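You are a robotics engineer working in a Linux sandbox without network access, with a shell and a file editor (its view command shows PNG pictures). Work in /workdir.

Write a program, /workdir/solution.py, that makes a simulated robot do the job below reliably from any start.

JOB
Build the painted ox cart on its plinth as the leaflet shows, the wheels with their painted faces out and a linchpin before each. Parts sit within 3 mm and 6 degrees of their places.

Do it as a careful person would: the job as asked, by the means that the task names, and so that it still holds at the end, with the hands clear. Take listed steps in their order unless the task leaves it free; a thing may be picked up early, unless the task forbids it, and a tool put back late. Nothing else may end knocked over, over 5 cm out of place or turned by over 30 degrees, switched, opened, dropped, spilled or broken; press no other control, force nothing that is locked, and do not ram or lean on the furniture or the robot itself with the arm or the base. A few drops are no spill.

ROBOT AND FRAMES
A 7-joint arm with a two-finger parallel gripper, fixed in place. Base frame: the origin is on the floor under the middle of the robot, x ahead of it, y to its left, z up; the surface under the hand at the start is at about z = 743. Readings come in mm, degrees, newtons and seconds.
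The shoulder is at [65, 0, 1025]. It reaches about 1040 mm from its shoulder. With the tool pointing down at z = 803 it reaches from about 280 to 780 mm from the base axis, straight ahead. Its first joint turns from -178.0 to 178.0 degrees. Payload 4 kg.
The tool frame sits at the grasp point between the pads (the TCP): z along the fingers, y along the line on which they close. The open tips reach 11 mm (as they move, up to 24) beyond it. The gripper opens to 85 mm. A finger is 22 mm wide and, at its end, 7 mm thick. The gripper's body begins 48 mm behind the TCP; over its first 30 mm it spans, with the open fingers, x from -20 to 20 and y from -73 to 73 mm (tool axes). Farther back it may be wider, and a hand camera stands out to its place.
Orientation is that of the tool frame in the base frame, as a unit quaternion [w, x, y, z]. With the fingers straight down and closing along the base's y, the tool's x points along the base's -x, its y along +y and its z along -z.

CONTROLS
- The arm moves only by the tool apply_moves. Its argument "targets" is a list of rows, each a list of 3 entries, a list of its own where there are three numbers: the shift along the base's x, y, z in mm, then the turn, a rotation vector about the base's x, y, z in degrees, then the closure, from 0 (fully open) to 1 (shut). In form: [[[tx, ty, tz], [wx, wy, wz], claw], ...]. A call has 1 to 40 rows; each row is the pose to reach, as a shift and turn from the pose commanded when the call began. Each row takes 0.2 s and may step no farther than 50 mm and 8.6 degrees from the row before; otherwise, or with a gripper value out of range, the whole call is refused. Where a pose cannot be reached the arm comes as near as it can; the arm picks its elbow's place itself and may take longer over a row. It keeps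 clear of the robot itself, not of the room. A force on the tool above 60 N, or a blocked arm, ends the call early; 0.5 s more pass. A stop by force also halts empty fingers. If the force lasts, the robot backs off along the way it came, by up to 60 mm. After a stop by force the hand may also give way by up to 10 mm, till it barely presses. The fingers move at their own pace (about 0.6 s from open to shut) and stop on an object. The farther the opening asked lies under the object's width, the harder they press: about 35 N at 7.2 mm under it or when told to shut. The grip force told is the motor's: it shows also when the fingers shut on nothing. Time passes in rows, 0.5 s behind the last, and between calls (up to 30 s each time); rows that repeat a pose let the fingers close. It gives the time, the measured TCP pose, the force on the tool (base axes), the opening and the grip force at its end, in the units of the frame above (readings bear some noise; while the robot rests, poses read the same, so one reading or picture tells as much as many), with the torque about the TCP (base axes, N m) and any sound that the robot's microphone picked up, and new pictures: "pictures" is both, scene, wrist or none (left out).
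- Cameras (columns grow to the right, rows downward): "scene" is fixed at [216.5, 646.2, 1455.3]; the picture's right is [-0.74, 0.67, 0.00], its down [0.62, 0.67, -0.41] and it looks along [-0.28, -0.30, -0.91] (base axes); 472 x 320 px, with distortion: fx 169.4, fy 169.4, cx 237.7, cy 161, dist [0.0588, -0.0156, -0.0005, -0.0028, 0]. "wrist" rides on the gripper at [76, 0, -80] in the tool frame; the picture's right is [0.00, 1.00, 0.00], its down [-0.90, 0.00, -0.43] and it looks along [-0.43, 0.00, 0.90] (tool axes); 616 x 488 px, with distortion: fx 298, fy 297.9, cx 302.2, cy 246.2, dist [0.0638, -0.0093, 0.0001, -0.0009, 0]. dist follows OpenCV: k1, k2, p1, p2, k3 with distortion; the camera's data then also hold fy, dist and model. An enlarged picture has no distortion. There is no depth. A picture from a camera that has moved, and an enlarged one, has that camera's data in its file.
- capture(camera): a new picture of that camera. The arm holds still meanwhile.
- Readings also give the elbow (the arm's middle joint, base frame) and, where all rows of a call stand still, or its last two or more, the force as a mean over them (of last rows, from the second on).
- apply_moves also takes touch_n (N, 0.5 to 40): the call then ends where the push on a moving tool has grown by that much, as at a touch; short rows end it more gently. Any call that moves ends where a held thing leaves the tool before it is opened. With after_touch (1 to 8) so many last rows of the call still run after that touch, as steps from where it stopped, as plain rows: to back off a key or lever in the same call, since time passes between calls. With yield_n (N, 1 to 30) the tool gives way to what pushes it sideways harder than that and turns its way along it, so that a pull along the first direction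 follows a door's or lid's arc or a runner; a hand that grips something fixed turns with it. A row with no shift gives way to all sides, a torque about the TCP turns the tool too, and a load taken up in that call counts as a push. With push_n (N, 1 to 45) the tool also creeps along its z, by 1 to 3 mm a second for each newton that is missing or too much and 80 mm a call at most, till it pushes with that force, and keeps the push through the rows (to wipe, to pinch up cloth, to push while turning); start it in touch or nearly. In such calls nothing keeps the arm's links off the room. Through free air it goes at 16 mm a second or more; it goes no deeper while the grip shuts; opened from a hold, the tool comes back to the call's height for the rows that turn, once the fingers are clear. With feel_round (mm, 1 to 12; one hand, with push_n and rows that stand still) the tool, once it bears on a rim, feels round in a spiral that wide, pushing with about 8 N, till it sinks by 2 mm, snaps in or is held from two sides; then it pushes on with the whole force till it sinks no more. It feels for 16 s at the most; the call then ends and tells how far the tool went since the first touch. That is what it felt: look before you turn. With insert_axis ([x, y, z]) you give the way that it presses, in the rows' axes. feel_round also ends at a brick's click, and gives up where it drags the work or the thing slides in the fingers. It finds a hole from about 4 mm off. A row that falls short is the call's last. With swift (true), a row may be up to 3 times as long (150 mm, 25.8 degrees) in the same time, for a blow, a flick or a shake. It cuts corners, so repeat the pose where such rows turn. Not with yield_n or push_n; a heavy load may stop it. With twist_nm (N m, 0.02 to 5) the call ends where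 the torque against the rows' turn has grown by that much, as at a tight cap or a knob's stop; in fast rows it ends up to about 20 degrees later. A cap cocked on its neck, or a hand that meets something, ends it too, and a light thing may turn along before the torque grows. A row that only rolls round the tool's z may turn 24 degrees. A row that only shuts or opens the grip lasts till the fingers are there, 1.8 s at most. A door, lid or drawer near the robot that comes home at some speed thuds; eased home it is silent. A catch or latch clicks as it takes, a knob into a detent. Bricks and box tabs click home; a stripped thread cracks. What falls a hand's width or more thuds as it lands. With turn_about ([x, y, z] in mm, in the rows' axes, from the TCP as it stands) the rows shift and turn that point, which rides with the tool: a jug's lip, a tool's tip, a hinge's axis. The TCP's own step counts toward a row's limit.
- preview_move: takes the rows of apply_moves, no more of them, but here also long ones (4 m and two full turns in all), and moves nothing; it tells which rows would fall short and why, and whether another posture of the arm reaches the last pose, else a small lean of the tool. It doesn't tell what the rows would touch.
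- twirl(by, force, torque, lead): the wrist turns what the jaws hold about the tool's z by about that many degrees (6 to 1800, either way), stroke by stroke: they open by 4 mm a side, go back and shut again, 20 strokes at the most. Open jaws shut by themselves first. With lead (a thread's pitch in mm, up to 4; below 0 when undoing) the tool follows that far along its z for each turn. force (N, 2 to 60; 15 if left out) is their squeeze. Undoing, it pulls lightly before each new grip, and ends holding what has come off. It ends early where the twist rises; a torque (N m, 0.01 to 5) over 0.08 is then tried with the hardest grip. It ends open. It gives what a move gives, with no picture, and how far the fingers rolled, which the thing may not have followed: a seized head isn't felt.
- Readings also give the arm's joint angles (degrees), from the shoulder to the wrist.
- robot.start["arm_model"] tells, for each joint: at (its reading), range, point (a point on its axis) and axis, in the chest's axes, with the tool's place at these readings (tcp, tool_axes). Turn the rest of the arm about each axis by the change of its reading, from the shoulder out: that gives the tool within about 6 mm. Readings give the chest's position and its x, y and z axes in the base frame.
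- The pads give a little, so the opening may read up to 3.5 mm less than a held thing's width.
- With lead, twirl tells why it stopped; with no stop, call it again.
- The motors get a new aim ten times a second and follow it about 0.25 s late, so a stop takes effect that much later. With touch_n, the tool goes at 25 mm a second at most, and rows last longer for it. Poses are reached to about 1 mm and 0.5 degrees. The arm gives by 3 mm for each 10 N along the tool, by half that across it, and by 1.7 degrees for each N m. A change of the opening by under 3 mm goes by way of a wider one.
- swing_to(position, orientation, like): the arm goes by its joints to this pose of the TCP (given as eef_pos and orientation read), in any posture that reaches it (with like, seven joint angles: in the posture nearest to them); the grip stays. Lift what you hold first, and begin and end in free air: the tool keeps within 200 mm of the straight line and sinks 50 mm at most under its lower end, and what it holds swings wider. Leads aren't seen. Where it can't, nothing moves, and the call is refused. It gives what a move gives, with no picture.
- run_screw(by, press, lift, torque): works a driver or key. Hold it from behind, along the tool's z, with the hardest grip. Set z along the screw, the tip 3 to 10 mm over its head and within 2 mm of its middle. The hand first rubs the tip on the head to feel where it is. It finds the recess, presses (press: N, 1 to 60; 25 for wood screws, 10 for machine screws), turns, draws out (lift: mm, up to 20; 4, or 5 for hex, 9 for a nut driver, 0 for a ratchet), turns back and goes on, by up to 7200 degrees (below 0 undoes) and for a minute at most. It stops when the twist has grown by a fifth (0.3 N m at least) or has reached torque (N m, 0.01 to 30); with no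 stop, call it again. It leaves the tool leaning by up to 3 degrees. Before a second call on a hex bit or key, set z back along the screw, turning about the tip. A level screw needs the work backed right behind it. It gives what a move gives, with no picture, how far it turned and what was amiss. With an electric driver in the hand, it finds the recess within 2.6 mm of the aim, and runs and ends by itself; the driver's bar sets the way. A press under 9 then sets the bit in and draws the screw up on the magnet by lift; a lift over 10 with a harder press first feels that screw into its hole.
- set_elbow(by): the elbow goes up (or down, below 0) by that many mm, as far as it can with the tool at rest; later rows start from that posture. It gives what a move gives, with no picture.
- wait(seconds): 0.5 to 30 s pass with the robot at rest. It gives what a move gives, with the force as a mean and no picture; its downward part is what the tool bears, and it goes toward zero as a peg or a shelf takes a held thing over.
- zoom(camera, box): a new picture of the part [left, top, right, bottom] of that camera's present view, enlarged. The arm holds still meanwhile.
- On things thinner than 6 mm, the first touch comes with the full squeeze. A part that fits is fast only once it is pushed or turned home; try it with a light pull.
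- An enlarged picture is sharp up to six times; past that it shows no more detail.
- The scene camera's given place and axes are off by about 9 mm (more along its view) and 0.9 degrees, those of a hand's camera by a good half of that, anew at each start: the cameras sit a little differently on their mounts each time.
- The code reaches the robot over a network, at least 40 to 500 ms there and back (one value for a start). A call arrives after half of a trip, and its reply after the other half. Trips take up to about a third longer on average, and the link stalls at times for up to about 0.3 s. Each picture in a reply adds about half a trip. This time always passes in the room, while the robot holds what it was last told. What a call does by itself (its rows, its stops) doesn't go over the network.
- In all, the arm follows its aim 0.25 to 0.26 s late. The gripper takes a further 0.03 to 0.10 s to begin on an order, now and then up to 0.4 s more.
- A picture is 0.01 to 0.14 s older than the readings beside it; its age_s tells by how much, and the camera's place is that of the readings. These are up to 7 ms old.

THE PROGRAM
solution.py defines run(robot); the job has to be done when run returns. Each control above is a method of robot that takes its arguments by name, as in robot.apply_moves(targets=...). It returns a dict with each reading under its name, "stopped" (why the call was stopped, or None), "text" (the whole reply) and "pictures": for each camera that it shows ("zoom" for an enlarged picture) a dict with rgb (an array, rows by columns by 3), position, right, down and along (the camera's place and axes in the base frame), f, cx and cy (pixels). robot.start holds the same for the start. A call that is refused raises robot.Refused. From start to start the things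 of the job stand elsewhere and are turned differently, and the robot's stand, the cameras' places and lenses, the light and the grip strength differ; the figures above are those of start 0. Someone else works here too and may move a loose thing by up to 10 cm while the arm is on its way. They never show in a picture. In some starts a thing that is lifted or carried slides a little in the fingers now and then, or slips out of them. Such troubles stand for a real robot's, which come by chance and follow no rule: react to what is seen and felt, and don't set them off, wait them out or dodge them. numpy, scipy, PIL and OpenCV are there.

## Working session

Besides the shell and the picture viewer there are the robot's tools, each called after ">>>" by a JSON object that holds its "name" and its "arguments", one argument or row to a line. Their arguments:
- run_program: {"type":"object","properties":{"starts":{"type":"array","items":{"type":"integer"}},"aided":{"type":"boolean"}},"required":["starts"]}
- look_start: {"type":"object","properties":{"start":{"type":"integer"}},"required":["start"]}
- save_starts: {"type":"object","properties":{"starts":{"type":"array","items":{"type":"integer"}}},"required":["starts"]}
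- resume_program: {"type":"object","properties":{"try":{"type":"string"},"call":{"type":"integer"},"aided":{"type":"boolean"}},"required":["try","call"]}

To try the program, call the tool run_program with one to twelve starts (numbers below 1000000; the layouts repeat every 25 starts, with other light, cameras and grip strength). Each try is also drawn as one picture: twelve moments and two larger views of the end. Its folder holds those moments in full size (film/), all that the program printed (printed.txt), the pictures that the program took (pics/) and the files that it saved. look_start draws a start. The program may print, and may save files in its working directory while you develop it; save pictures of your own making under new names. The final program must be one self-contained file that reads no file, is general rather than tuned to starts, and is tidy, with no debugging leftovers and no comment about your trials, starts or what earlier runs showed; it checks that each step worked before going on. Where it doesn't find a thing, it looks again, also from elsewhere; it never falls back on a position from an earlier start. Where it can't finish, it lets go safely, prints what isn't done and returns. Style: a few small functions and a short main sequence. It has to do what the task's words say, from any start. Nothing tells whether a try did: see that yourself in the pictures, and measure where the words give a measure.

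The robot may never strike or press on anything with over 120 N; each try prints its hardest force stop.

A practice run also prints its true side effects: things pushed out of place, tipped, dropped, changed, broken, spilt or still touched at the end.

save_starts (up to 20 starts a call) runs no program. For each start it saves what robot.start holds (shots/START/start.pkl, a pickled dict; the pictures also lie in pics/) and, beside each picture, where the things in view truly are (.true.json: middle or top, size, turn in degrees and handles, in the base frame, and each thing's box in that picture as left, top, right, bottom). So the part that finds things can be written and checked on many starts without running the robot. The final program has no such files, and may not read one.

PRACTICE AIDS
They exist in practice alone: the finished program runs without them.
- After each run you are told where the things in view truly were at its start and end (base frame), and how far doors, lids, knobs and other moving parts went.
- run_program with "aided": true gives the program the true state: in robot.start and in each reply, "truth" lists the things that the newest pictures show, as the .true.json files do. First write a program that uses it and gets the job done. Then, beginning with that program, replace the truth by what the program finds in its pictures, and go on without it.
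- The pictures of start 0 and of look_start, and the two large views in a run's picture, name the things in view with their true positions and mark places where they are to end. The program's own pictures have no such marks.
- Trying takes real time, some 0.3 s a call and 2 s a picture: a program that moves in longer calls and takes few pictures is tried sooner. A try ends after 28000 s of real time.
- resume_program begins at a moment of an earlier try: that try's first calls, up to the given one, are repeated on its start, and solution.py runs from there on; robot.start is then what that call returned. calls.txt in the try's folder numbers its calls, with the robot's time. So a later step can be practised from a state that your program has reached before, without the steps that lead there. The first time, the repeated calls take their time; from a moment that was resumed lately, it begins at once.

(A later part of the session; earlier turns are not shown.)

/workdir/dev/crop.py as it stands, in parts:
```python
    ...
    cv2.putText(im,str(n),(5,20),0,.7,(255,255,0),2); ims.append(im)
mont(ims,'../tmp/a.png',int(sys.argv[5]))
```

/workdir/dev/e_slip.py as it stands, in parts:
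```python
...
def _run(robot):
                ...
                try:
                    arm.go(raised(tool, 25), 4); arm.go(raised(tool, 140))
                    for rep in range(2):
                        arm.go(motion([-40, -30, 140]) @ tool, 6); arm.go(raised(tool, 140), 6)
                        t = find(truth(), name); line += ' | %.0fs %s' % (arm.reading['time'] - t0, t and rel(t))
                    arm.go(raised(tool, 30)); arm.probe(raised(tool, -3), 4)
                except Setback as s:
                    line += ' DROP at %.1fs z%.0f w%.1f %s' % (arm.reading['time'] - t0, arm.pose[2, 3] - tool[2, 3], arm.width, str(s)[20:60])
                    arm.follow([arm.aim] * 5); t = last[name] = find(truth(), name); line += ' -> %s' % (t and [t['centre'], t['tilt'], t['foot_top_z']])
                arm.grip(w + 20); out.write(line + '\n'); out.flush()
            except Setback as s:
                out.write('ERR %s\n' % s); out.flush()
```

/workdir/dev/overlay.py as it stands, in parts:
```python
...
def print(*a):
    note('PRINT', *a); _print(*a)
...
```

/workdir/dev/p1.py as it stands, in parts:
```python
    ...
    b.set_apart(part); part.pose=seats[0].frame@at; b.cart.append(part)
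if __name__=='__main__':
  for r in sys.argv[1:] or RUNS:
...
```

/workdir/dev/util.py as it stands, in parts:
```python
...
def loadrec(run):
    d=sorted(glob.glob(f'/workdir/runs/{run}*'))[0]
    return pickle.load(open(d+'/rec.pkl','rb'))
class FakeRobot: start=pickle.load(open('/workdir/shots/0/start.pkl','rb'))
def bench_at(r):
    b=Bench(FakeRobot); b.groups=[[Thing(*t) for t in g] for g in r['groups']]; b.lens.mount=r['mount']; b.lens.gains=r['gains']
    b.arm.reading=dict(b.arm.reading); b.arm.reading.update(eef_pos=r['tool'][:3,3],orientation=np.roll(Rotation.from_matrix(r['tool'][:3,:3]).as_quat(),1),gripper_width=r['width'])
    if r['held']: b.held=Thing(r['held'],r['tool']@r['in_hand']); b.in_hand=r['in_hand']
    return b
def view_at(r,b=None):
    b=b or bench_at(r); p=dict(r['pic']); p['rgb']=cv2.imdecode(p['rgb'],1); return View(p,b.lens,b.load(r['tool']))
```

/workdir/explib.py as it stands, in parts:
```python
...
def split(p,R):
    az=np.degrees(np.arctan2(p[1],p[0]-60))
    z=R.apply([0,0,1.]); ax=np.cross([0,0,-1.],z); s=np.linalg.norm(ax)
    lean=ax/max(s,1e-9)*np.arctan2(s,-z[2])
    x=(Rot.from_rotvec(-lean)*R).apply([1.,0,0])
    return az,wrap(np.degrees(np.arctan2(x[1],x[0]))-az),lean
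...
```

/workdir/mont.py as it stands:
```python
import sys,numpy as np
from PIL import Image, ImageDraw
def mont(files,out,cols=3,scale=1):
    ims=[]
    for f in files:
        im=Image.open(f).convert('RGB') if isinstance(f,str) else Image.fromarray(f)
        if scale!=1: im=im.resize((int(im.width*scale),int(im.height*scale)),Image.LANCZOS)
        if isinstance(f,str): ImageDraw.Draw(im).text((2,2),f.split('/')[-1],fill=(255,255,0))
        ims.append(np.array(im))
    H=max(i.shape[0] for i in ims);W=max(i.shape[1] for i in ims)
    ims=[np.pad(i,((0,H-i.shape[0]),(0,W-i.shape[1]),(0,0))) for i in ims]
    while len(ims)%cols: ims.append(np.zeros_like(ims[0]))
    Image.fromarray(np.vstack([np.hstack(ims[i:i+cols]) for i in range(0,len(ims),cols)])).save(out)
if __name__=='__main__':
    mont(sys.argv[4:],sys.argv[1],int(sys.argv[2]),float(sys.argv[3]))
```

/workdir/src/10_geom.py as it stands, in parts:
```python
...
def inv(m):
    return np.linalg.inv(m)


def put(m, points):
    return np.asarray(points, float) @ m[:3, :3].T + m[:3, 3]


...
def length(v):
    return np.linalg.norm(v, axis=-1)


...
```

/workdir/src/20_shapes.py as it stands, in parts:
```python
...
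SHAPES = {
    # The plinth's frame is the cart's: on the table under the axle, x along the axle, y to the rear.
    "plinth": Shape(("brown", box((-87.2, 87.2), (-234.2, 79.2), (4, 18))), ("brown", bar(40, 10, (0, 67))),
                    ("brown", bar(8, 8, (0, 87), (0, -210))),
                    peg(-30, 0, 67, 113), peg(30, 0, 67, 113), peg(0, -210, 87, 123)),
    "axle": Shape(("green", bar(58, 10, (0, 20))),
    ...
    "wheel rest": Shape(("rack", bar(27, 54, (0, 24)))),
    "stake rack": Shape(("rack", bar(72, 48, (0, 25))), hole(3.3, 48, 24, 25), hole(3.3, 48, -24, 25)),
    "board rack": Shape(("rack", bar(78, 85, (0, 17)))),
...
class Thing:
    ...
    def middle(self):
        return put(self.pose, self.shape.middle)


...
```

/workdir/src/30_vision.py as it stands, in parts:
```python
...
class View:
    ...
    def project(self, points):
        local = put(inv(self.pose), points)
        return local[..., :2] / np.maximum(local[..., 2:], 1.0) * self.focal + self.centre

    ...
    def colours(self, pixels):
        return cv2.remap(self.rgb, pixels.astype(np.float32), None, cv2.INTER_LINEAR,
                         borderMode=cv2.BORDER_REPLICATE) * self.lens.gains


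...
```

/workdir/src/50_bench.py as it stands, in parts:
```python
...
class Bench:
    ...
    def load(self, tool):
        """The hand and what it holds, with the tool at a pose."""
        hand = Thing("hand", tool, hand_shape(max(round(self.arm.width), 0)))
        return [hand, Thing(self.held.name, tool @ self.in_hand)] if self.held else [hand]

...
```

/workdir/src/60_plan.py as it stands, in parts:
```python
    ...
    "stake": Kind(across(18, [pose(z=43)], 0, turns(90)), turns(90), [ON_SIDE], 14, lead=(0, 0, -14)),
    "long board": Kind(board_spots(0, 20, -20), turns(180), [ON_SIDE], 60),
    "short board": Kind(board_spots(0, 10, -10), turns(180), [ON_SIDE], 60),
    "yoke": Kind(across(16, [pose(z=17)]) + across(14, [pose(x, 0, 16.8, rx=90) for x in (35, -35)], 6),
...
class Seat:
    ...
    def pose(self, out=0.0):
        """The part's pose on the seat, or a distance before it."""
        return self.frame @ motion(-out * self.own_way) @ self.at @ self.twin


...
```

>>> {"name": "run_program", "arguments": {
  "starts": [14,19,9,10,11,22,6,16],
  "aided": true
}}

```text
start 14: the program ran to its end; ended at 520 s after 193 calls; force stops 0; side effects: none; picture: runs/022_start14/film.png
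truly, at the start (base frame, mm): cart plinth middle [402.0, 298.0, 805.0], turned 134.0 degrees; cart axle middle [657.0, 178.0, 760.0], turned 54.0 degrees; cart pole middle [510.0, 155.0, 750.0], turned -35.0 degrees; cart bed middle [769.0, 71.0, 768.0], turned 137.0 degrees; cart wheel middle [268.0, 368.0, 804.0], turned 131.0 degrees; cart wheel middle [536.0, 33.0, 804.0], turned 158.0 degrees; linchpin middle [176.0, 673.0, 749.0], turned 19.0 degrees; linchpin middle [325.0, 683.0, 749.0], turned 27.0 degrees; grooved stake middle [80.0, 470.0, 796.0], turned -54.0 degrees; grooved stake middle [119.0, 498.0, 796.0], turned -54.0 degrees; grooved stake middle [107.0, 431.0, 796.0], turned -54.0 degrees; grooved stake middle [147.0, 459.0, 796.0], turned -54.0 degrees; long cart board middle [270.0, 573.0, 778.0], turned -52.0 degrees; short cart board middle [201.0, 519.0, 778.0], turned -52.0 degrees; long cart board middle [304.0, 601.0, 778.0], turned -52.0 degrees; short cart board middle [235.0, 546.0, 778.0], turned -52.0 degrees
truly, at the end (base frame, mm): cart plinth middle [402.0, 298.0, 805.0], turned 134.0 degrees; cart axle middle [703.0, 147.0, 760.0], turned 61.0 degrees; cart pole middle [508.0, 156.0, 750.0], turned -35.0 degrees; cart bed middle [769.0, 71.0, 768.0], turned 137.0 degrees; cart wheel middle [271.0, 278.0, 787.0], turned -74.0 degrees; cart wheel middle [537.0, 33.0, 804.0], turned 68.0 degrees; linchpin middle [169.0, 690.0, 749.0], turned 16.0 degrees; linchpin middle [325.0, 683.0, 749.0], turned 27.0 degrees; grooved stake middle [118.0, 498.0, 796.0], turned -54.0 degrees; long cart board middle [267.0, 576.0, 778.0], turned -52.0 degrees; short cart board middle [200.0, 520.0, 778.0], turned -51.0 degrees; long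 cart board middle [304.0, 601.0, 778.0], turned -52.0 degrees; short cart board middle [235.0, 546.0, 778.0], turned -52.0 degrees; ox yoke middle [500.0, 620.0, 751.0], turned -25.0 degrees; board rack middle [252.0, 560.0, 752.0], turned -52.0 degrees; peg block middle [127.0, 445.0, 756.0], turned -54.0 degrees

start 19: the program ran to its end; ended at 531 s after 195 calls; force stops 0; side effects: ox wheel0 on the floor; picture: runs/022_start19/film.png
truly, at the start (base frame, mm): cart plinth middle [398.0, 286.0, 805.0], turned 135.0 degrees; cart axle middle [661.0, 213.0, 760.0], turned 47.0 degrees; cart pole middle [577.0, 233.0, 750.0], turned -32.0 degrees; cart bed middle [786.0, 31.0, 768.0], turned -31.0 degrees; cart wheel middle [230.0, 321.0, 804.0], turned 135.0 degrees; cart wheel middle [540.0, 9.0, 804.0], turned 133.0 degrees; linchpin middle [140.0, 340.0, 749.0], turned -141.0 degrees; linchpin middle [91.0, 573.0, 749.0], turned -100.0 degrees; grooved stake middle [102.0, 468.0, 796.0], turned -27.0 degrees; grooved stake middle [124.0, 511.0, 796.0], turned -27.0 degrees; grooved stake middle [145.0, 446.0, 796.0], turned -27.0 degrees; grooved stake middle [166.0, 489.0, 796.0], turned -27.0 degrees; long cart board middle [325.0, 584.0, 778.0], turned -36.0 degrees; short cart board middle [273.0, 512.0, 778.0], turned -36.0 degrees; long cart board middle [350.0, 620.0, 778.0], turned -36.0 degrees; short cart board middle [299.0, 548.0, 778.0], turned -36.0 degrees
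truly, at the end (base frame, mm): cart plinth middle [398.0, 286.0, 805.0], turned 135.0 degrees; cart axle middle [660.0, 215.0, 760.0], turned 49.0 degrees; cart pole middle [575.0, 234.0, 750.0], turned -32.0 degrees; cart bed middle [786.0, 31.0, 768.0], turned -31.0 degrees; cart wheel middle [539.0, 5.0, 804.0], turned -138.0 degrees; linchpin middle [140.0, 340.0, 749.0], turned -141.0 degrees; linchpin middle [87.0, 572.0, 749.0], turned -101.0 degrees; grooved stake middle [102.0, 468.0, 796.0], turned -27.0 degrees; grooved stake middle [123.0, 511.0, 796.0], turned -27.0 degrees; grooved stake middle [145.0, 446.0, 796.0], turned -28.0 degrees; grooved stake middle [166.0, 489.0, 796.0], turned -26.0 degrees; long cart board middle [326.0, 583.0, 778.0], turned -36.0 degrees; short cart board middle [272.0, 510.0, 778.0], turned -36.0 degrees; long cart board middle [350.0, 620.0, 778.0], turned -36.0 degrees; short cart board middle [299.0, 548.0, 778.0], turned -36.0 degrees; ox yoke middle [587.0, 522.0, 751.0], turned -124.0 degrees

start 9: the program ran to its end; ended at 560 s after 190 calls; force stops 0; side effects: ox pin0 on the floor; picture: runs/022_start9/film.png
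truly, at the start (base frame, mm): cart plinth middle [496.0, 285.0, 805.0], turned -46.0 degrees; cart axle middle [716.0, 197.0, 760.0], turned 55.0 degrees; cart pole middle [641.0, 196.0, 750.0], turned -44.0 degrees; cart bed middle [691.0, -35.0, 768.0], turned -53.0 degrees; cart wheel middle [286.0, 313.0, 804.0], turned 123.0 degrees; cart wheel middle [558.0, -5.0, 804.0], turned 135.0 degrees; linchpin middle [240.0, 201.0, 749.0], turned -179.0 degrees; linchpin middle [223.0, 451.0, 749.0], turned -147.0 degrees; grooved stake middle [109.0, 399.0, 796.0], turned -37.0 degrees; grooved stake middle [138.0, 437.0, 796.0], turned -37.0 degrees; grooved stake middle [147.0, 370.0, 796.0], turned -37.0 degrees; grooved stake middle [176.0, 408.0, 796.0], turned -37.0 degrees; long cart board middle [313.0, 596.0, 778.0], turned -72.0 degrees; short cart board middle [230.0, 568.0, 778.0], turned -72.0 degrees; long cart board middle [355.0, 610.0, 778.0], turned -72.0 degrees; short cart board middle [271.0, 582.0, 778.0], turned -72.0 degrees
truly, at the end (base frame, mm): cart plinth middle [496.0, 285.0, 805.0], turned -46.0 degrees; cart axle middle [714.0, 201.0, 760.0], turned 57.0 degrees; cart pole middle [640.0, 198.0, 750.0], turned -44.0 degrees; cart bed middle [691.0, -35.0, 768.0], turned -53.0 degrees; cart wheel middle [261.0, 354.0, 771.0], turned 123.0 degrees; cart wheel middle [561.0, -80.0, 763.0], turned 133.0 degrees; linchpin middle [223.0, 451.0, 749.0], turned -147.0 degrees; grooved stake middle [109.0, 398.0, 796.0], turned -37.0 degrees; grooved stake middle [138.0, 437.0, 796.0], turned -37.0 degrees; grooved stake middle [147.0, 370.0, 796.0], turned -37.0 degrees; grooved stake middle [175.0, 408.0, 796.0], turned -37.0 degrees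; long cart board middle [311.0, 594.0, 778.0], turned -72.0 degrees; short cart board middle [228.0, 572.0, 778.0], turned -71.0 degrees; short cart board middle [271.0, 582.0, 778.0], turned -72.0 degrees; ox yoke middle [594.0, 535.0, 755.0], turned -2.0 degrees; wheel rest middle [288.0, 310.0, 755.0], turned -57.0 degrees

start 10: the program ran to its end; ended at 468 s after 194 calls; force stops 0; side effects: none; picture: runs/022_start10/film.png
truly, at the start (base frame, mm): cart plinth middle [470.0, 349.0, 805.0], turned -52.0 degrees; cart axle middle [655.0, 258.0, 760.0], turned 45.0 degrees; cart pole middle [572.0, 241.0, 750.0], turned -40.0 degrees; cart bed middle [740.0, 91.0, 768.0], turned -65.0 degrees; cart wheel middle [245.0, 373.0, 804.0], turned 140.0 degrees; cart wheel middle [539.0, 95.0, 804.0], turned 140.0 degrees; linchpin middle [340.0, 528.0, 749.0], turned 114.0 degrees; linchpin middle [347.0, 448.0, 749.0], turned 175.0 degrees; grooved stake middle [94.0, 460.0, 796.0], turned -43.0 degrees; grooved stake middle [126.0, 495.0, 796.0], turned -43.0 degrees; grooved stake middle [129.0, 428.0, 796.0], turned -43.0 degrees; grooved stake middle [161.0, 463.0, 796.0], turned -43.0 degrees; long cart board middle [264.0, 646.0, 778.0], turned -39.0 degrees; short cart board middle [209.0, 577.0, 778.0], turned -39.0 degrees; long cart board middle [291.0, 680.0, 778.0], turned -39.0 degrees; short cart board middle [236.0, 612.0, 778.0], turned -39.0 degrees
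truly, at the end (base frame, mm): cart plinth middle [470.0, 349.0, 805.0], turned -52.0 degrees; cart axle middle [668.0, 258.0, 760.0], turned 42.0 degrees; cart pole middle [570.0, 242.0, 750.0], turned -40.0 degrees; cart bed middle [740.0, 91.0, 768.0], turned -65.0 degrees; cart wheel middle [270.0, 369.0, 822.0], turned 50.0 degrees; cart wheel middle [539.0, 94.0, 804.0], turned 71.0 degrees; linchpin middle [340.0, 528.0, 749.0], turned 114.0 degrees; linchpin middle [345.0, 425.0, 749.0], turned 179.0 degrees; grooved stake middle [93.0, 460.0, 796.0], turned -42.0 degrees; grooved stake middle [126.0, 495.0, 796.0], turned -42.0 degrees; grooved stake middle [128.0, 427.0, 796.0], turned -44.0 degrees; grooved stake middle [182.0, 520.0, 762.0], turned 162.0 degrees; long cart board middle [263.0, 647.0, 778.0], turned -39.0 degrees; short cart board middle [208.0, 578.0, 778.0], turned -39.0 degrees; long cart board middle [291.0, 680.0, 778.0], turned -39.0 degrees; short cart board middle [236.0, 612.0, 778.0], turned -39.0 degrees

start 11: the program ran to its end; ended at 521 s after 195 calls; force stops 0; side effects: ox wheel0 is still touched; picture: runs/022_start11/film.png
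truly, at the start (base frame, mm): cart plinth middle [434.0, 342.0, 805.0], turned 132.0 degrees; cart axle middle [674.0, 280.0, 760.0], turned -137.0 degrees; cart pole middle [521.0, 245.0, 750.0], turned -45.0 degrees; cart bed middle [636.0, -15.0, 768.0], turned -80.0 degrees; cart wheel middle [170.0, 362.0, 804.0], turned 126.0 degrees; cart wheel middle [533.0, 115.0, 804.0], turned 128.0 degrees; linchpin middle [287.0, 399.0, 749.0], turned -179.0 degrees; linchpin middle [-10.0, 550.0, 749.0], turned 123.0 degrees; grooved stake middle [23.0, 481.0, 796.0], turned -53.0 degrees; grooved stake middle [61.0, 511.0, 796.0], turned -53.0 degrees; grooved stake middle [52.0, 443.0, 796.0], turned -53.0 degrees; grooved stake middle [90.0, 472.0, 796.0], turned -53.0 degrees; long cart board middle [211.0, 631.0, 778.0], turned -68.0 degrees; short cart board middle [130.0, 598.0, 778.0], turned -68.0 degrees; long cart board middle [252.0, 647.0, 778.0], turned -68.0 degrees; short cart board middle [170.0, 614.0, 778.0], turned -68.0 degrees
truly, at the end (base frame, mm): cart plinth middle [434.0, 342.0, 805.0], turned 132.0 degrees; cart axle middle [672.0, 278.0, 760.0], turned -137.0 degrees; cart pole middle [502.0, 259.0, 751.0], turned 128.0 degrees; cart bed middle [636.0, -15.0, 768.0], turned -80.0 degrees; cart wheel middle [185.0, 215.0, 751.0], turned -98.0 degrees; cart wheel middle [508.0, 154.0, 771.0], turned -59.0 degrees; linchpin middle [286.0, 399.0, 749.0], turned -180.0 degrees; linchpin middle [-10.0, 550.0, 749.0], turned 123.0 degrees; grooved stake middle [23.0, 482.0, 796.0], turned -53.0 degrees; grooved stake middle [61.0, 511.0, 796.0], turned -53.0 degrees; grooved stake middle [53.0, 444.0, 796.0], turned -53.0 degrees; grooved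 stake middle [91.0, 472.0, 796.0], turned -53.0 degrees; long cart board middle [212.0, 630.0, 778.0], turned -68.0 degrees; short cart board middle [129.0, 600.0, 778.0], turned -68.0 degrees; long cart board middle [252.0, 647.0, 778.0], turned -68.0 degrees; short cart board middle [171.0, 614.0, 778.0], turned -68.0 degrees

start 22: the program ran to its end; ended at 520 s after 192 calls; force stops 0; side effects: none; picture: runs/022_start22/film.png
truly, at the start (base frame, mm): cart plinth middle [466.0, 12.0, 805.0], turned 95.0 degrees; cart axle middle [575.0, -213.0, 760.0], turned 7.0 degrees; cart pole middle [499.0, -137.0, 750.0], turned -89.0 degrees; cart bed middle [587.0, -347.0, 768.0], turned 171.0 degrees; cart wheel middle [380.0, 168.0, 804.0], turned 87.0 degrees; cart wheel middle [383.0, -256.0, 804.0], turned 85.0 degrees; linchpin middle [410.0, 457.0, 749.0], turned 117.0 degrees; linchpin middle [430.0, 236.0, 749.0], turned -112.0 degrees; grooved stake middle [363.0, 395.0, 796.0], turned -96.0 degrees; grooved stake middle [411.0, 389.0, 796.0], turned -96.0 degrees; grooved stake middle [358.0, 347.0, 796.0], turned -96.0 degrees; grooved stake middle [406.0, 342.0, 796.0], turned -96.0 degrees; long cart board middle [682.0, 312.0, 778.0], turned -108.0 degrees; short cart board middle [598.0, 338.0, 778.0], turned -108.0 degrees; long cart board middle [724.0, 299.0, 778.0], turned -108.0 degrees; short cart board middle [640.0, 325.0, 778.0], turned -108.0 degrees
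truly, at the end (base frame, mm): cart plinth middle [466.0, 12.0, 805.0], turned 95.0 degrees; cart axle middle [579.0, -213.0, 760.0], turned 8.0 degrees; cart pole middle [499.0, -137.0, 750.0], turned -89.0 degrees; cart bed middle [587.0, -347.0, 768.0], turned 171.0 degrees; cart wheel middle [398.0, 230.0, 798.0], turned -4.0 degrees; cart wheel middle [383.0, -256.0, 803.0], turned 175.0 degrees; linchpin middle [367.0, 439.0, 749.0], turned 115.0 degrees; linchpin middle [430.0, 236.0, 749.0], turned -112.0 degrees; grooved stake middle [362.0, 395.0, 796.0], turned -96.0 degrees; grooved stake middle [410.0, 389.0, 796.0], turned -96.0 degrees; grooved stake middle [356.0, 347.0, 796.0], turned -96.0 degrees; grooved stake middle [404.0, 342.0, 796.0], turned -97.0 degrees; long cart board middle [677.0, 304.0, 785.0], turned -107.0 degrees; short cart board middle [595.0, 333.0, 778.0], turned -107.0 degrees; long cart board middle [722.0, 299.0, 778.0], turned -107.0 degrees; short cart board middle [638.0, 325.0, 778.0], turned -107.0 degrees

start 6: the program ran to its end; ended at 498 s after 202 calls; force stops 0; side effects: none; picture: runs/022_start6/film.png
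truly, at the start (base frame, mm): cart plinth middle [441.0, -75.0, 805.0], turned -91.0 degrees; cart axle middle [395.0, -372.0, 760.0], turned 179.0 degrees; cart pole middle [519.0, -212.0, 750.0], turned -97.0 degrees; cart bed middle [493.0, -536.0, 768.0], turned -90.0 degrees; cart wheel middle [350.0, 78.0, 804.0], turned 90.0 degrees; cart wheel middle [388.0, -303.0, 804.0], turned 89.0 degrees; linchpin middle [392.0, 141.0, 749.0], turned -35.0 degrees; linchpin middle [703.0, 131.0, 749.0], turned 47.0 degrees; grooved stake middle [324.0, 303.0, 796.0], turned -81.0 degrees; grooved stake middle [372.0, 311.0, 796.0], turned -81.0 degrees; grooved stake middle [332.0, 256.0, 796.0], turned -81.0 degrees; grooved stake middle [379.0, 263.0, 796.0], turned -81.0 degrees; long cart board middle [548.0, 181.0, 778.0], turned -83.0 degrees; short cart board middle [460.0, 171.0, 778.0], turned -83.0 degrees; long cart board middle [591.0, 186.0, 778.0], turned -83.0 degrees; short cart board middle [504.0, 176.0, 778.0], turned -83.0 degrees
truly, at the end (base frame, mm): cart plinth middle [383.0, -69.0, 805.0], turned -91.0 degrees; cart axle middle [395.0, -371.0, 760.0], turned 178.0 degrees; cart pole middle [519.0, -212.0, 750.0], turned -97.0 degrees; cart bed middle [493.0, -536.0, 768.0], turned -90.0 degrees; cart wheel middle [344.0, 10.0, 774.0], turned -100.0 degrees; cart wheel middle [477.0, -346.0, 798.0], turned 178.0 degrees; linchpin middle [389.0, 141.0, 749.0], turned -36.0 degrees; linchpin middle [703.0, 131.0, 749.0], turned 47.0 degrees; grooved stake middle [324.0, 303.0, 796.0], turned -82.0 degrees; grooved stake middle [371.0, 310.0, 796.0], turned -82.0 degrees; grooved stake middle [330.0, 256.0, 796.0], turned -82.0 degrees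; grooved stake middle [378.0, 263.0, 796.0], turned -82.0 degrees; long cart board middle [531.0, 180.0, 783.0], turned -83.0 degrees; short cart board middle [456.0, 182.0, 779.0], turned -83.0 degrees; long cart board middle [590.0, 186.0, 778.0], turned -83.0 degrees; short cart board middle [503.0, 176.0, 778.0], turned -83.0 degrees

start 16: the program ran to its end; ended at 512 s after 190 calls; force stops 0; side effects: ox pin0 on the floor; picture: runs/022_start16/film.png
truly, at the start (base frame, mm): cart plinth middle [545.0, -117.0, 805.0], turned -90.0 degrees; cart axle middle [632.0, -320.0, 760.0], turned -6.0 degrees; cart pole middle [475.0, -244.0, 750.0], turned -88.0 degrees; cart bed middle [645.0, -517.0, 768.0], turned -96.0 degrees; cart wheel middle [414.0, 50.0, 804.0], turned 87.0 degrees; cart wheel middle [409.0, -364.0, 804.0], turned 80.0 degrees; linchpin middle [357.0, 333.0, 749.0], turned 91.0 degrees; linchpin middle [513.0, 12.0, 749.0], turned -88.0 degrees; grooved stake middle [424.0, 267.0, 796.0], turned -115.0 degrees; grooved stake middle [468.0, 247.0, 796.0], turned -115.0 degrees; grooved stake middle [404.0, 224.0, 796.0], turned -115.0 degrees; grooved stake middle [447.0, 203.0, 796.0], turned -115.0 degrees; long cart board middle [702.0, 225.0, 778.0], turned -81.0 degrees; short cart board middle [615.0, 210.0, 778.0], turned -81.0 degrees; long cart board middle [745.0, 232.0, 778.0], turned -81.0 degrees; short cart board middle [658.0, 217.0, 778.0], turned -81.0 degrees
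truly, at the end (base frame, mm): cart plinth middle [545.0, -117.0, 805.0], turned -90.0 degrees; cart axle middle [634.0, -314.0, 760.0], turned -1.0 degrees; cart pole middle [474.0, -244.0, 750.0], turned -88.0 degrees; cart bed middle [645.0, -517.0, 768.0], turned -96.0 degrees; cart wheel middle [420.0, 100.0, 771.0], turned 86.0 degrees; cart wheel middle [340.0, -446.0, 752.0], turned 63.0 degrees; grooved stake middle [424.0, 267.0, 796.0], turned -115.0 degrees; grooved stake middle [467.0, 247.0, 796.0], turned -115.0 degrees; grooved stake middle [404.0, 225.0, 796.0], turned -115.0 degrees; grooved stake middle [447.0, 203.0, 796.0], turned -115.0 degrees; long cart board middle [722.0, 228.0, 779.0], turned -80.0 degrees; short cart board middle [635.0, 214.0, 779.0], turned -80.0 degrees; long cart board middle [747.0, 233.0, 778.0], turned -80.0 degrees; short cart board middle [660.0, 218.0, 778.0], turned -80.0 degrees; ox yoke middle [573.0, 392.0, 755.0], turned 1.0 degrees; peg block middle [425.0, 214.0, 756.0], turned -115.0 degrees
```

```bash
cd /workdir; awk 'NR%6==0' tmp/mem.txt | head -16 | tr '\n' ';'; echo; grep -h " mem " runs/022_*/log.txt | awk '{print $4}' | tr '\n' ' '; echo; grep -c ERR runs/022_*/log.txt | tr '\n' ' '; cd dev; cat > dr.py <<'E'
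from util import *
TN={'yoke':'ox yoke','stake':'grooved stake','long board':'long cart board','short board':'short cart board','wheel':'cart wheel','axle':'cart axle','pole':'cart pole','linchpin':'linchpin','bed':'cart bed'}
def tl(t): return t['things'] if isinstance(t,dict) else t
def drops(pat='022'):
    for d in sorted(glob.glob(f'/workdir/runs/{pat}*')):
        R=pickle.load(open(d+'/rec.pkl','rb'))
        for l in open(d+'/drops.txt'):
            e=json.loads(l); e['run']=d.split('/')[-1]; e['recs']=[R[n-1] for n in e['views']]
            if not e['recs']: continue
            known=[put(P,SHAPES[n].middle) for g in e['recs'][0]['groups'] for n,P in g if n==e['name']]
            c=[t for r in e['recs'] for t in tl(r['truth']) if t['name']==TN[e['name']] and all(length(k-t['centre'])>12 for k in known)]
            e['truth']=min(c,key=lambda t:length(np.array(t['centre'])-e['p0'])) if c else None
            yield e
if __name__=='__main__':
    by={}
    for e in drops():
        t=e['truth']; by.setdefault(e['name'],[]).append((e['h'],'h%d:'%e['h']+('gone' if not t else 'd%d t%d z%d'%(length((np.array(t['centre'])-e['p0'])[:2]),t['tilt'],t['foot_top_z'][0]-743))))
    for n,l in by.items(): print(n,' | '.join(s for _,s in sorted(l)))
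E
python dr.py
```

```text
00:22:20 633 3350 9 0.07;00:23:20 1293 2691 17 3.50;00:24:21 1519 2465 17 6.06;00:25:22 1502 2482 17 7.21;00:26:22 1249 2735 17 3.70;00:27:22 1276 2708 17 1.57;00:28:22 1279 2705 17 0.66;00:29:22 1283 2701 17 0.31;00:30:22 1204 2779 16 0.40;00:31:23 492 3492 5 0.15;00:32:23 361 3622 1 0.05;
257672 257672 246248 246248 244956 244956 245660 245660 248448 248448 247240 247240 246672 246672 244816 244816 
runs/022_start10/log.txt:0 runs/022_start11/log.txt:0 runs/022_start14/log.txt:0 runs/022_start16/log.txt:0 runs/022_start19/log.txt:0 runs/022_start22/log.txt:0 runs/022_start6/log.txt:0 runs/022_start9/log.txt:0 yoke h45:gone | h85:gone | h125:gone | h145:d2 t0 z0
stake h45:d1 t0 z11 | h45:d1 t0 z11 | h65:d0 t0 z11 | h65:d1 t0 z11 | h65:d2 t0 z11 | h65:d2 t0 z11 | h85:d1 t0 z11 | h85:d2 t0 z11 | h105:d0 t0 z11 | h145:d0 t0 z11 | h145:d1 t0 z11 | h145:d1 t0 z11 | h145:d1 t0 z11 | h165:d1 t0 z11 | h165:d1 t0 z11 | h165:d60 t111 z-4
short board h45:d0 t0 z5 | h45:d2 t7 z5 | h85:d2 t0 z5 | h85:d21 t51 z15 | h125:d0 t0 z5 | h125:d6 t0 z5 | h145:d11 t4 z5 | h145:d2 t0 z5
wheel h-1:d105 t180 z0 | h-1:d147 t2 z-4 | h-1:d26 t90 z17 | h-1:d443 t90 z5 | h-1:d63 t90 z-5 | h-1:d75 t162 z-11 | h-1:d90 t44 z-12 | h-1:d99 t90 z-23 | h45:d1 t90 z-6 | h65:d1 t91 z5 | h85:d2 t90 z0 | h145:d47 t179 z18 | h165:d3 t90 z5 | h165:d51 t179 z17 | h165:d68 t3 z20 | h165:d76 t3 z20
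axle h85:d1 t0 z0 | h105:d8 t0 z0 | h125:d13 t0 z0 | h145:d1 t0 z0 | h145:d5 t0 z0 | h145:d56 t180 z0
pole h45:d0 t0 z0 | h45:d1 t0 z0 | h45:d1 t0 z0 | h45:d1 t0 z0 | h45:d1 t0 z0 | h125:d1 t0 z0 | h125:d21 t90 z0 | h145:d1 t0 z0
linchpin h45:d1 t90 z0 | h85:d46 t90 z-1 | h105:d22 t90 z-1 | h125:d3 t90 z-1 | h125:d674 t90 z-742 | h145:d2 t90 z-2 | h165:gone
long board h45:d0 t0 z5 | h45:d3 t7 z5 | h65:d13 t33 z13 | h105:d2 t0 z5 | h105:d3 t0 z5
```

```bash
cd /workdir/dev; cat > rect.py <<'E'
from util import *
R=loadrec('020_start7'); ims=[]
def rect(n,name,idx,half,zs=(-8,68),S=5):
    r=R[n-1]; b=bench_at(r); v=view_at(r,b); t=[t for t in b.things if t.name==name][idx]
    side=np.sign(put(inv(t.pose),v.pose[:3,3])[1])
    x,z=np.meshgrid(np.arange(-half,half,1/S),np.arange(zs[1],zs[0],-1/S))
    P=np.dstack([x,np.full_like(x,2.5*side),z]); im=np.clip(v.colours(v.project(put(t.pose,P))),0,255).astype(np.uint8)
    for zz in range(0,61,10): im[int((zs[1]-zz)*S),::10]=255
    for xx in range(-60,61,10):
        if abs(xx)<half: im[::10,int((xx+half)*S)]=255
    return im
b=bench_at(R[104]); print([(t.name,t.middle.round()) for t in b.things if 'board' in t.name])
ims=[rect(105,'long board',0,72),rect(102,'long board',0,72),rect(101,'short board',0,72),rect(101,'short board',1,72)]
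mont(ims,'../tmp/a.png',2)
E
python rect.py
```

```text
[('long board', array([539., 254., 891.])), ('board rack', array([300., 562., 752.])), ('short board', array([247., 524., 779.])), ('short board', array([282., 550., 779.]))]
```

View /workdir/tmp/a.png

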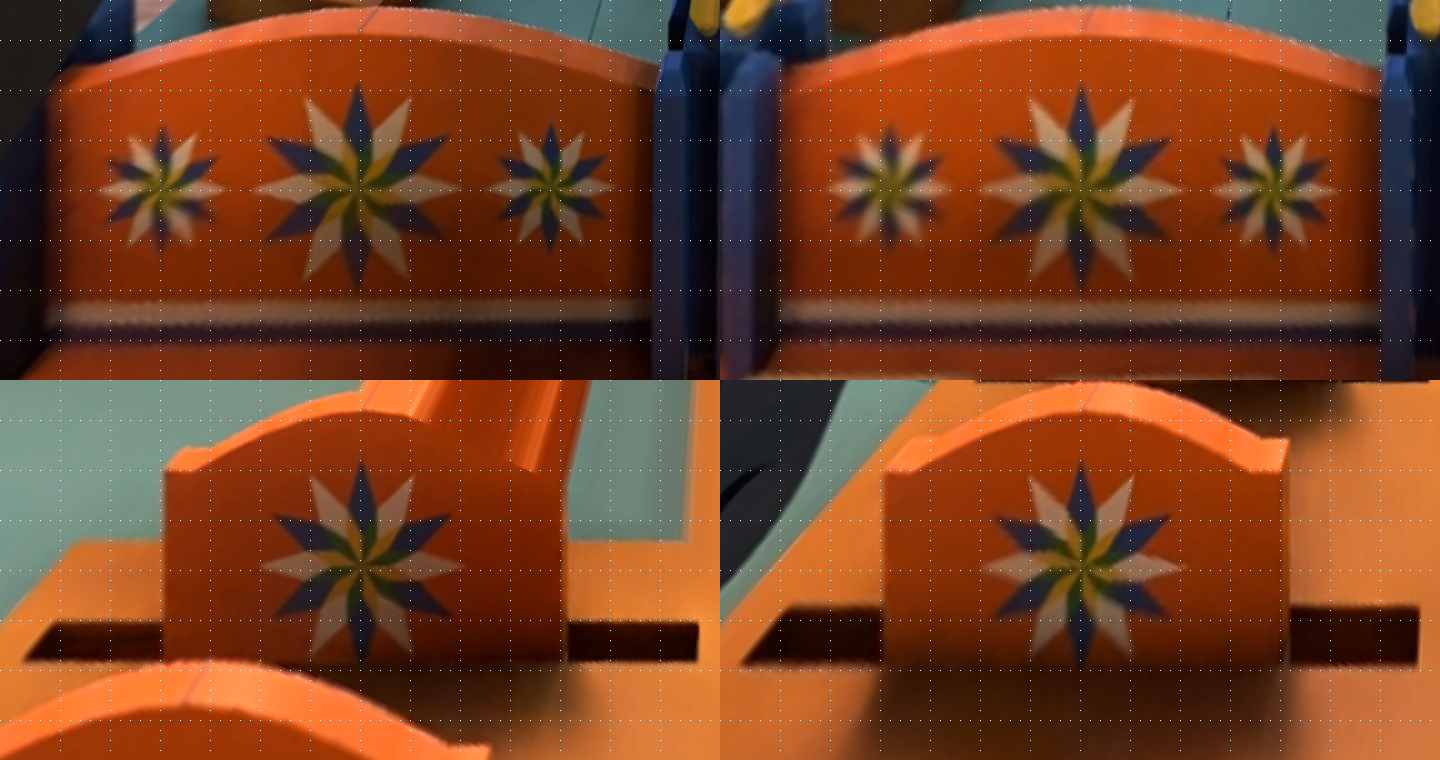

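```bash
cd /workdir/dev; cat > rect2.py <<'E'
from util import *
R=loadrec('020_start7'); ims=[]
def rect(n,name,idx,z,hx,hy,S=4):
    r=R[n-1]; b=bench_at(r); v=view_at(r,b); t=[t for t in b.things if t.name==name][idx]
    for things,q in r['fits']:
        for nm,P in things:
            if nm==name and length((P-t.pose)[:3,3])<10: t.pose=P
    x,y=np.meshgrid(np.arange(-hx,hx,1/S),np.arange(hy,-hy,-1/S))
    P=np.dstack([x,y,np.full_like(x,z)]); im=np.clip(v.colours(v.project(put(t.pose,P))),0,255).astype(np.uint8)
    for yy in range(-90,91,10):
        if abs(yy)<hy: im[int((hy-yy)*S),::8]=255 if yy else (0,255,0)
    for xx in range(-90,91,10):
        if abs(xx)<hx: im[::8,int((xx+hx)*S)]=255 if xx else (0,255,0)
    return im
b=bench_at(R[102]); print([(t.name,t.middle.round()) for t in b.things if 'r' in t.name and t.name[-4:] in('rest','rack')])
for n,nm,i,z in [(101,'board rack',0,17),(87,'stake rack',0,25),(102,'wheel rest',0,24),(104,'wheel rest',1,24)]:
    ims.append(rect(n,nm,i,z,82,90))
mont(ims,'../tmp/a.png',2)
E
python rect2.py
```

```text
[('board rack', array([300., 562., 752.])), ('stake rack', array([133., 418., 756.])), ('wheel rest', array([552.,   3., 756.])), ('wheel rest', array([272., 288., 756.]))]
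```

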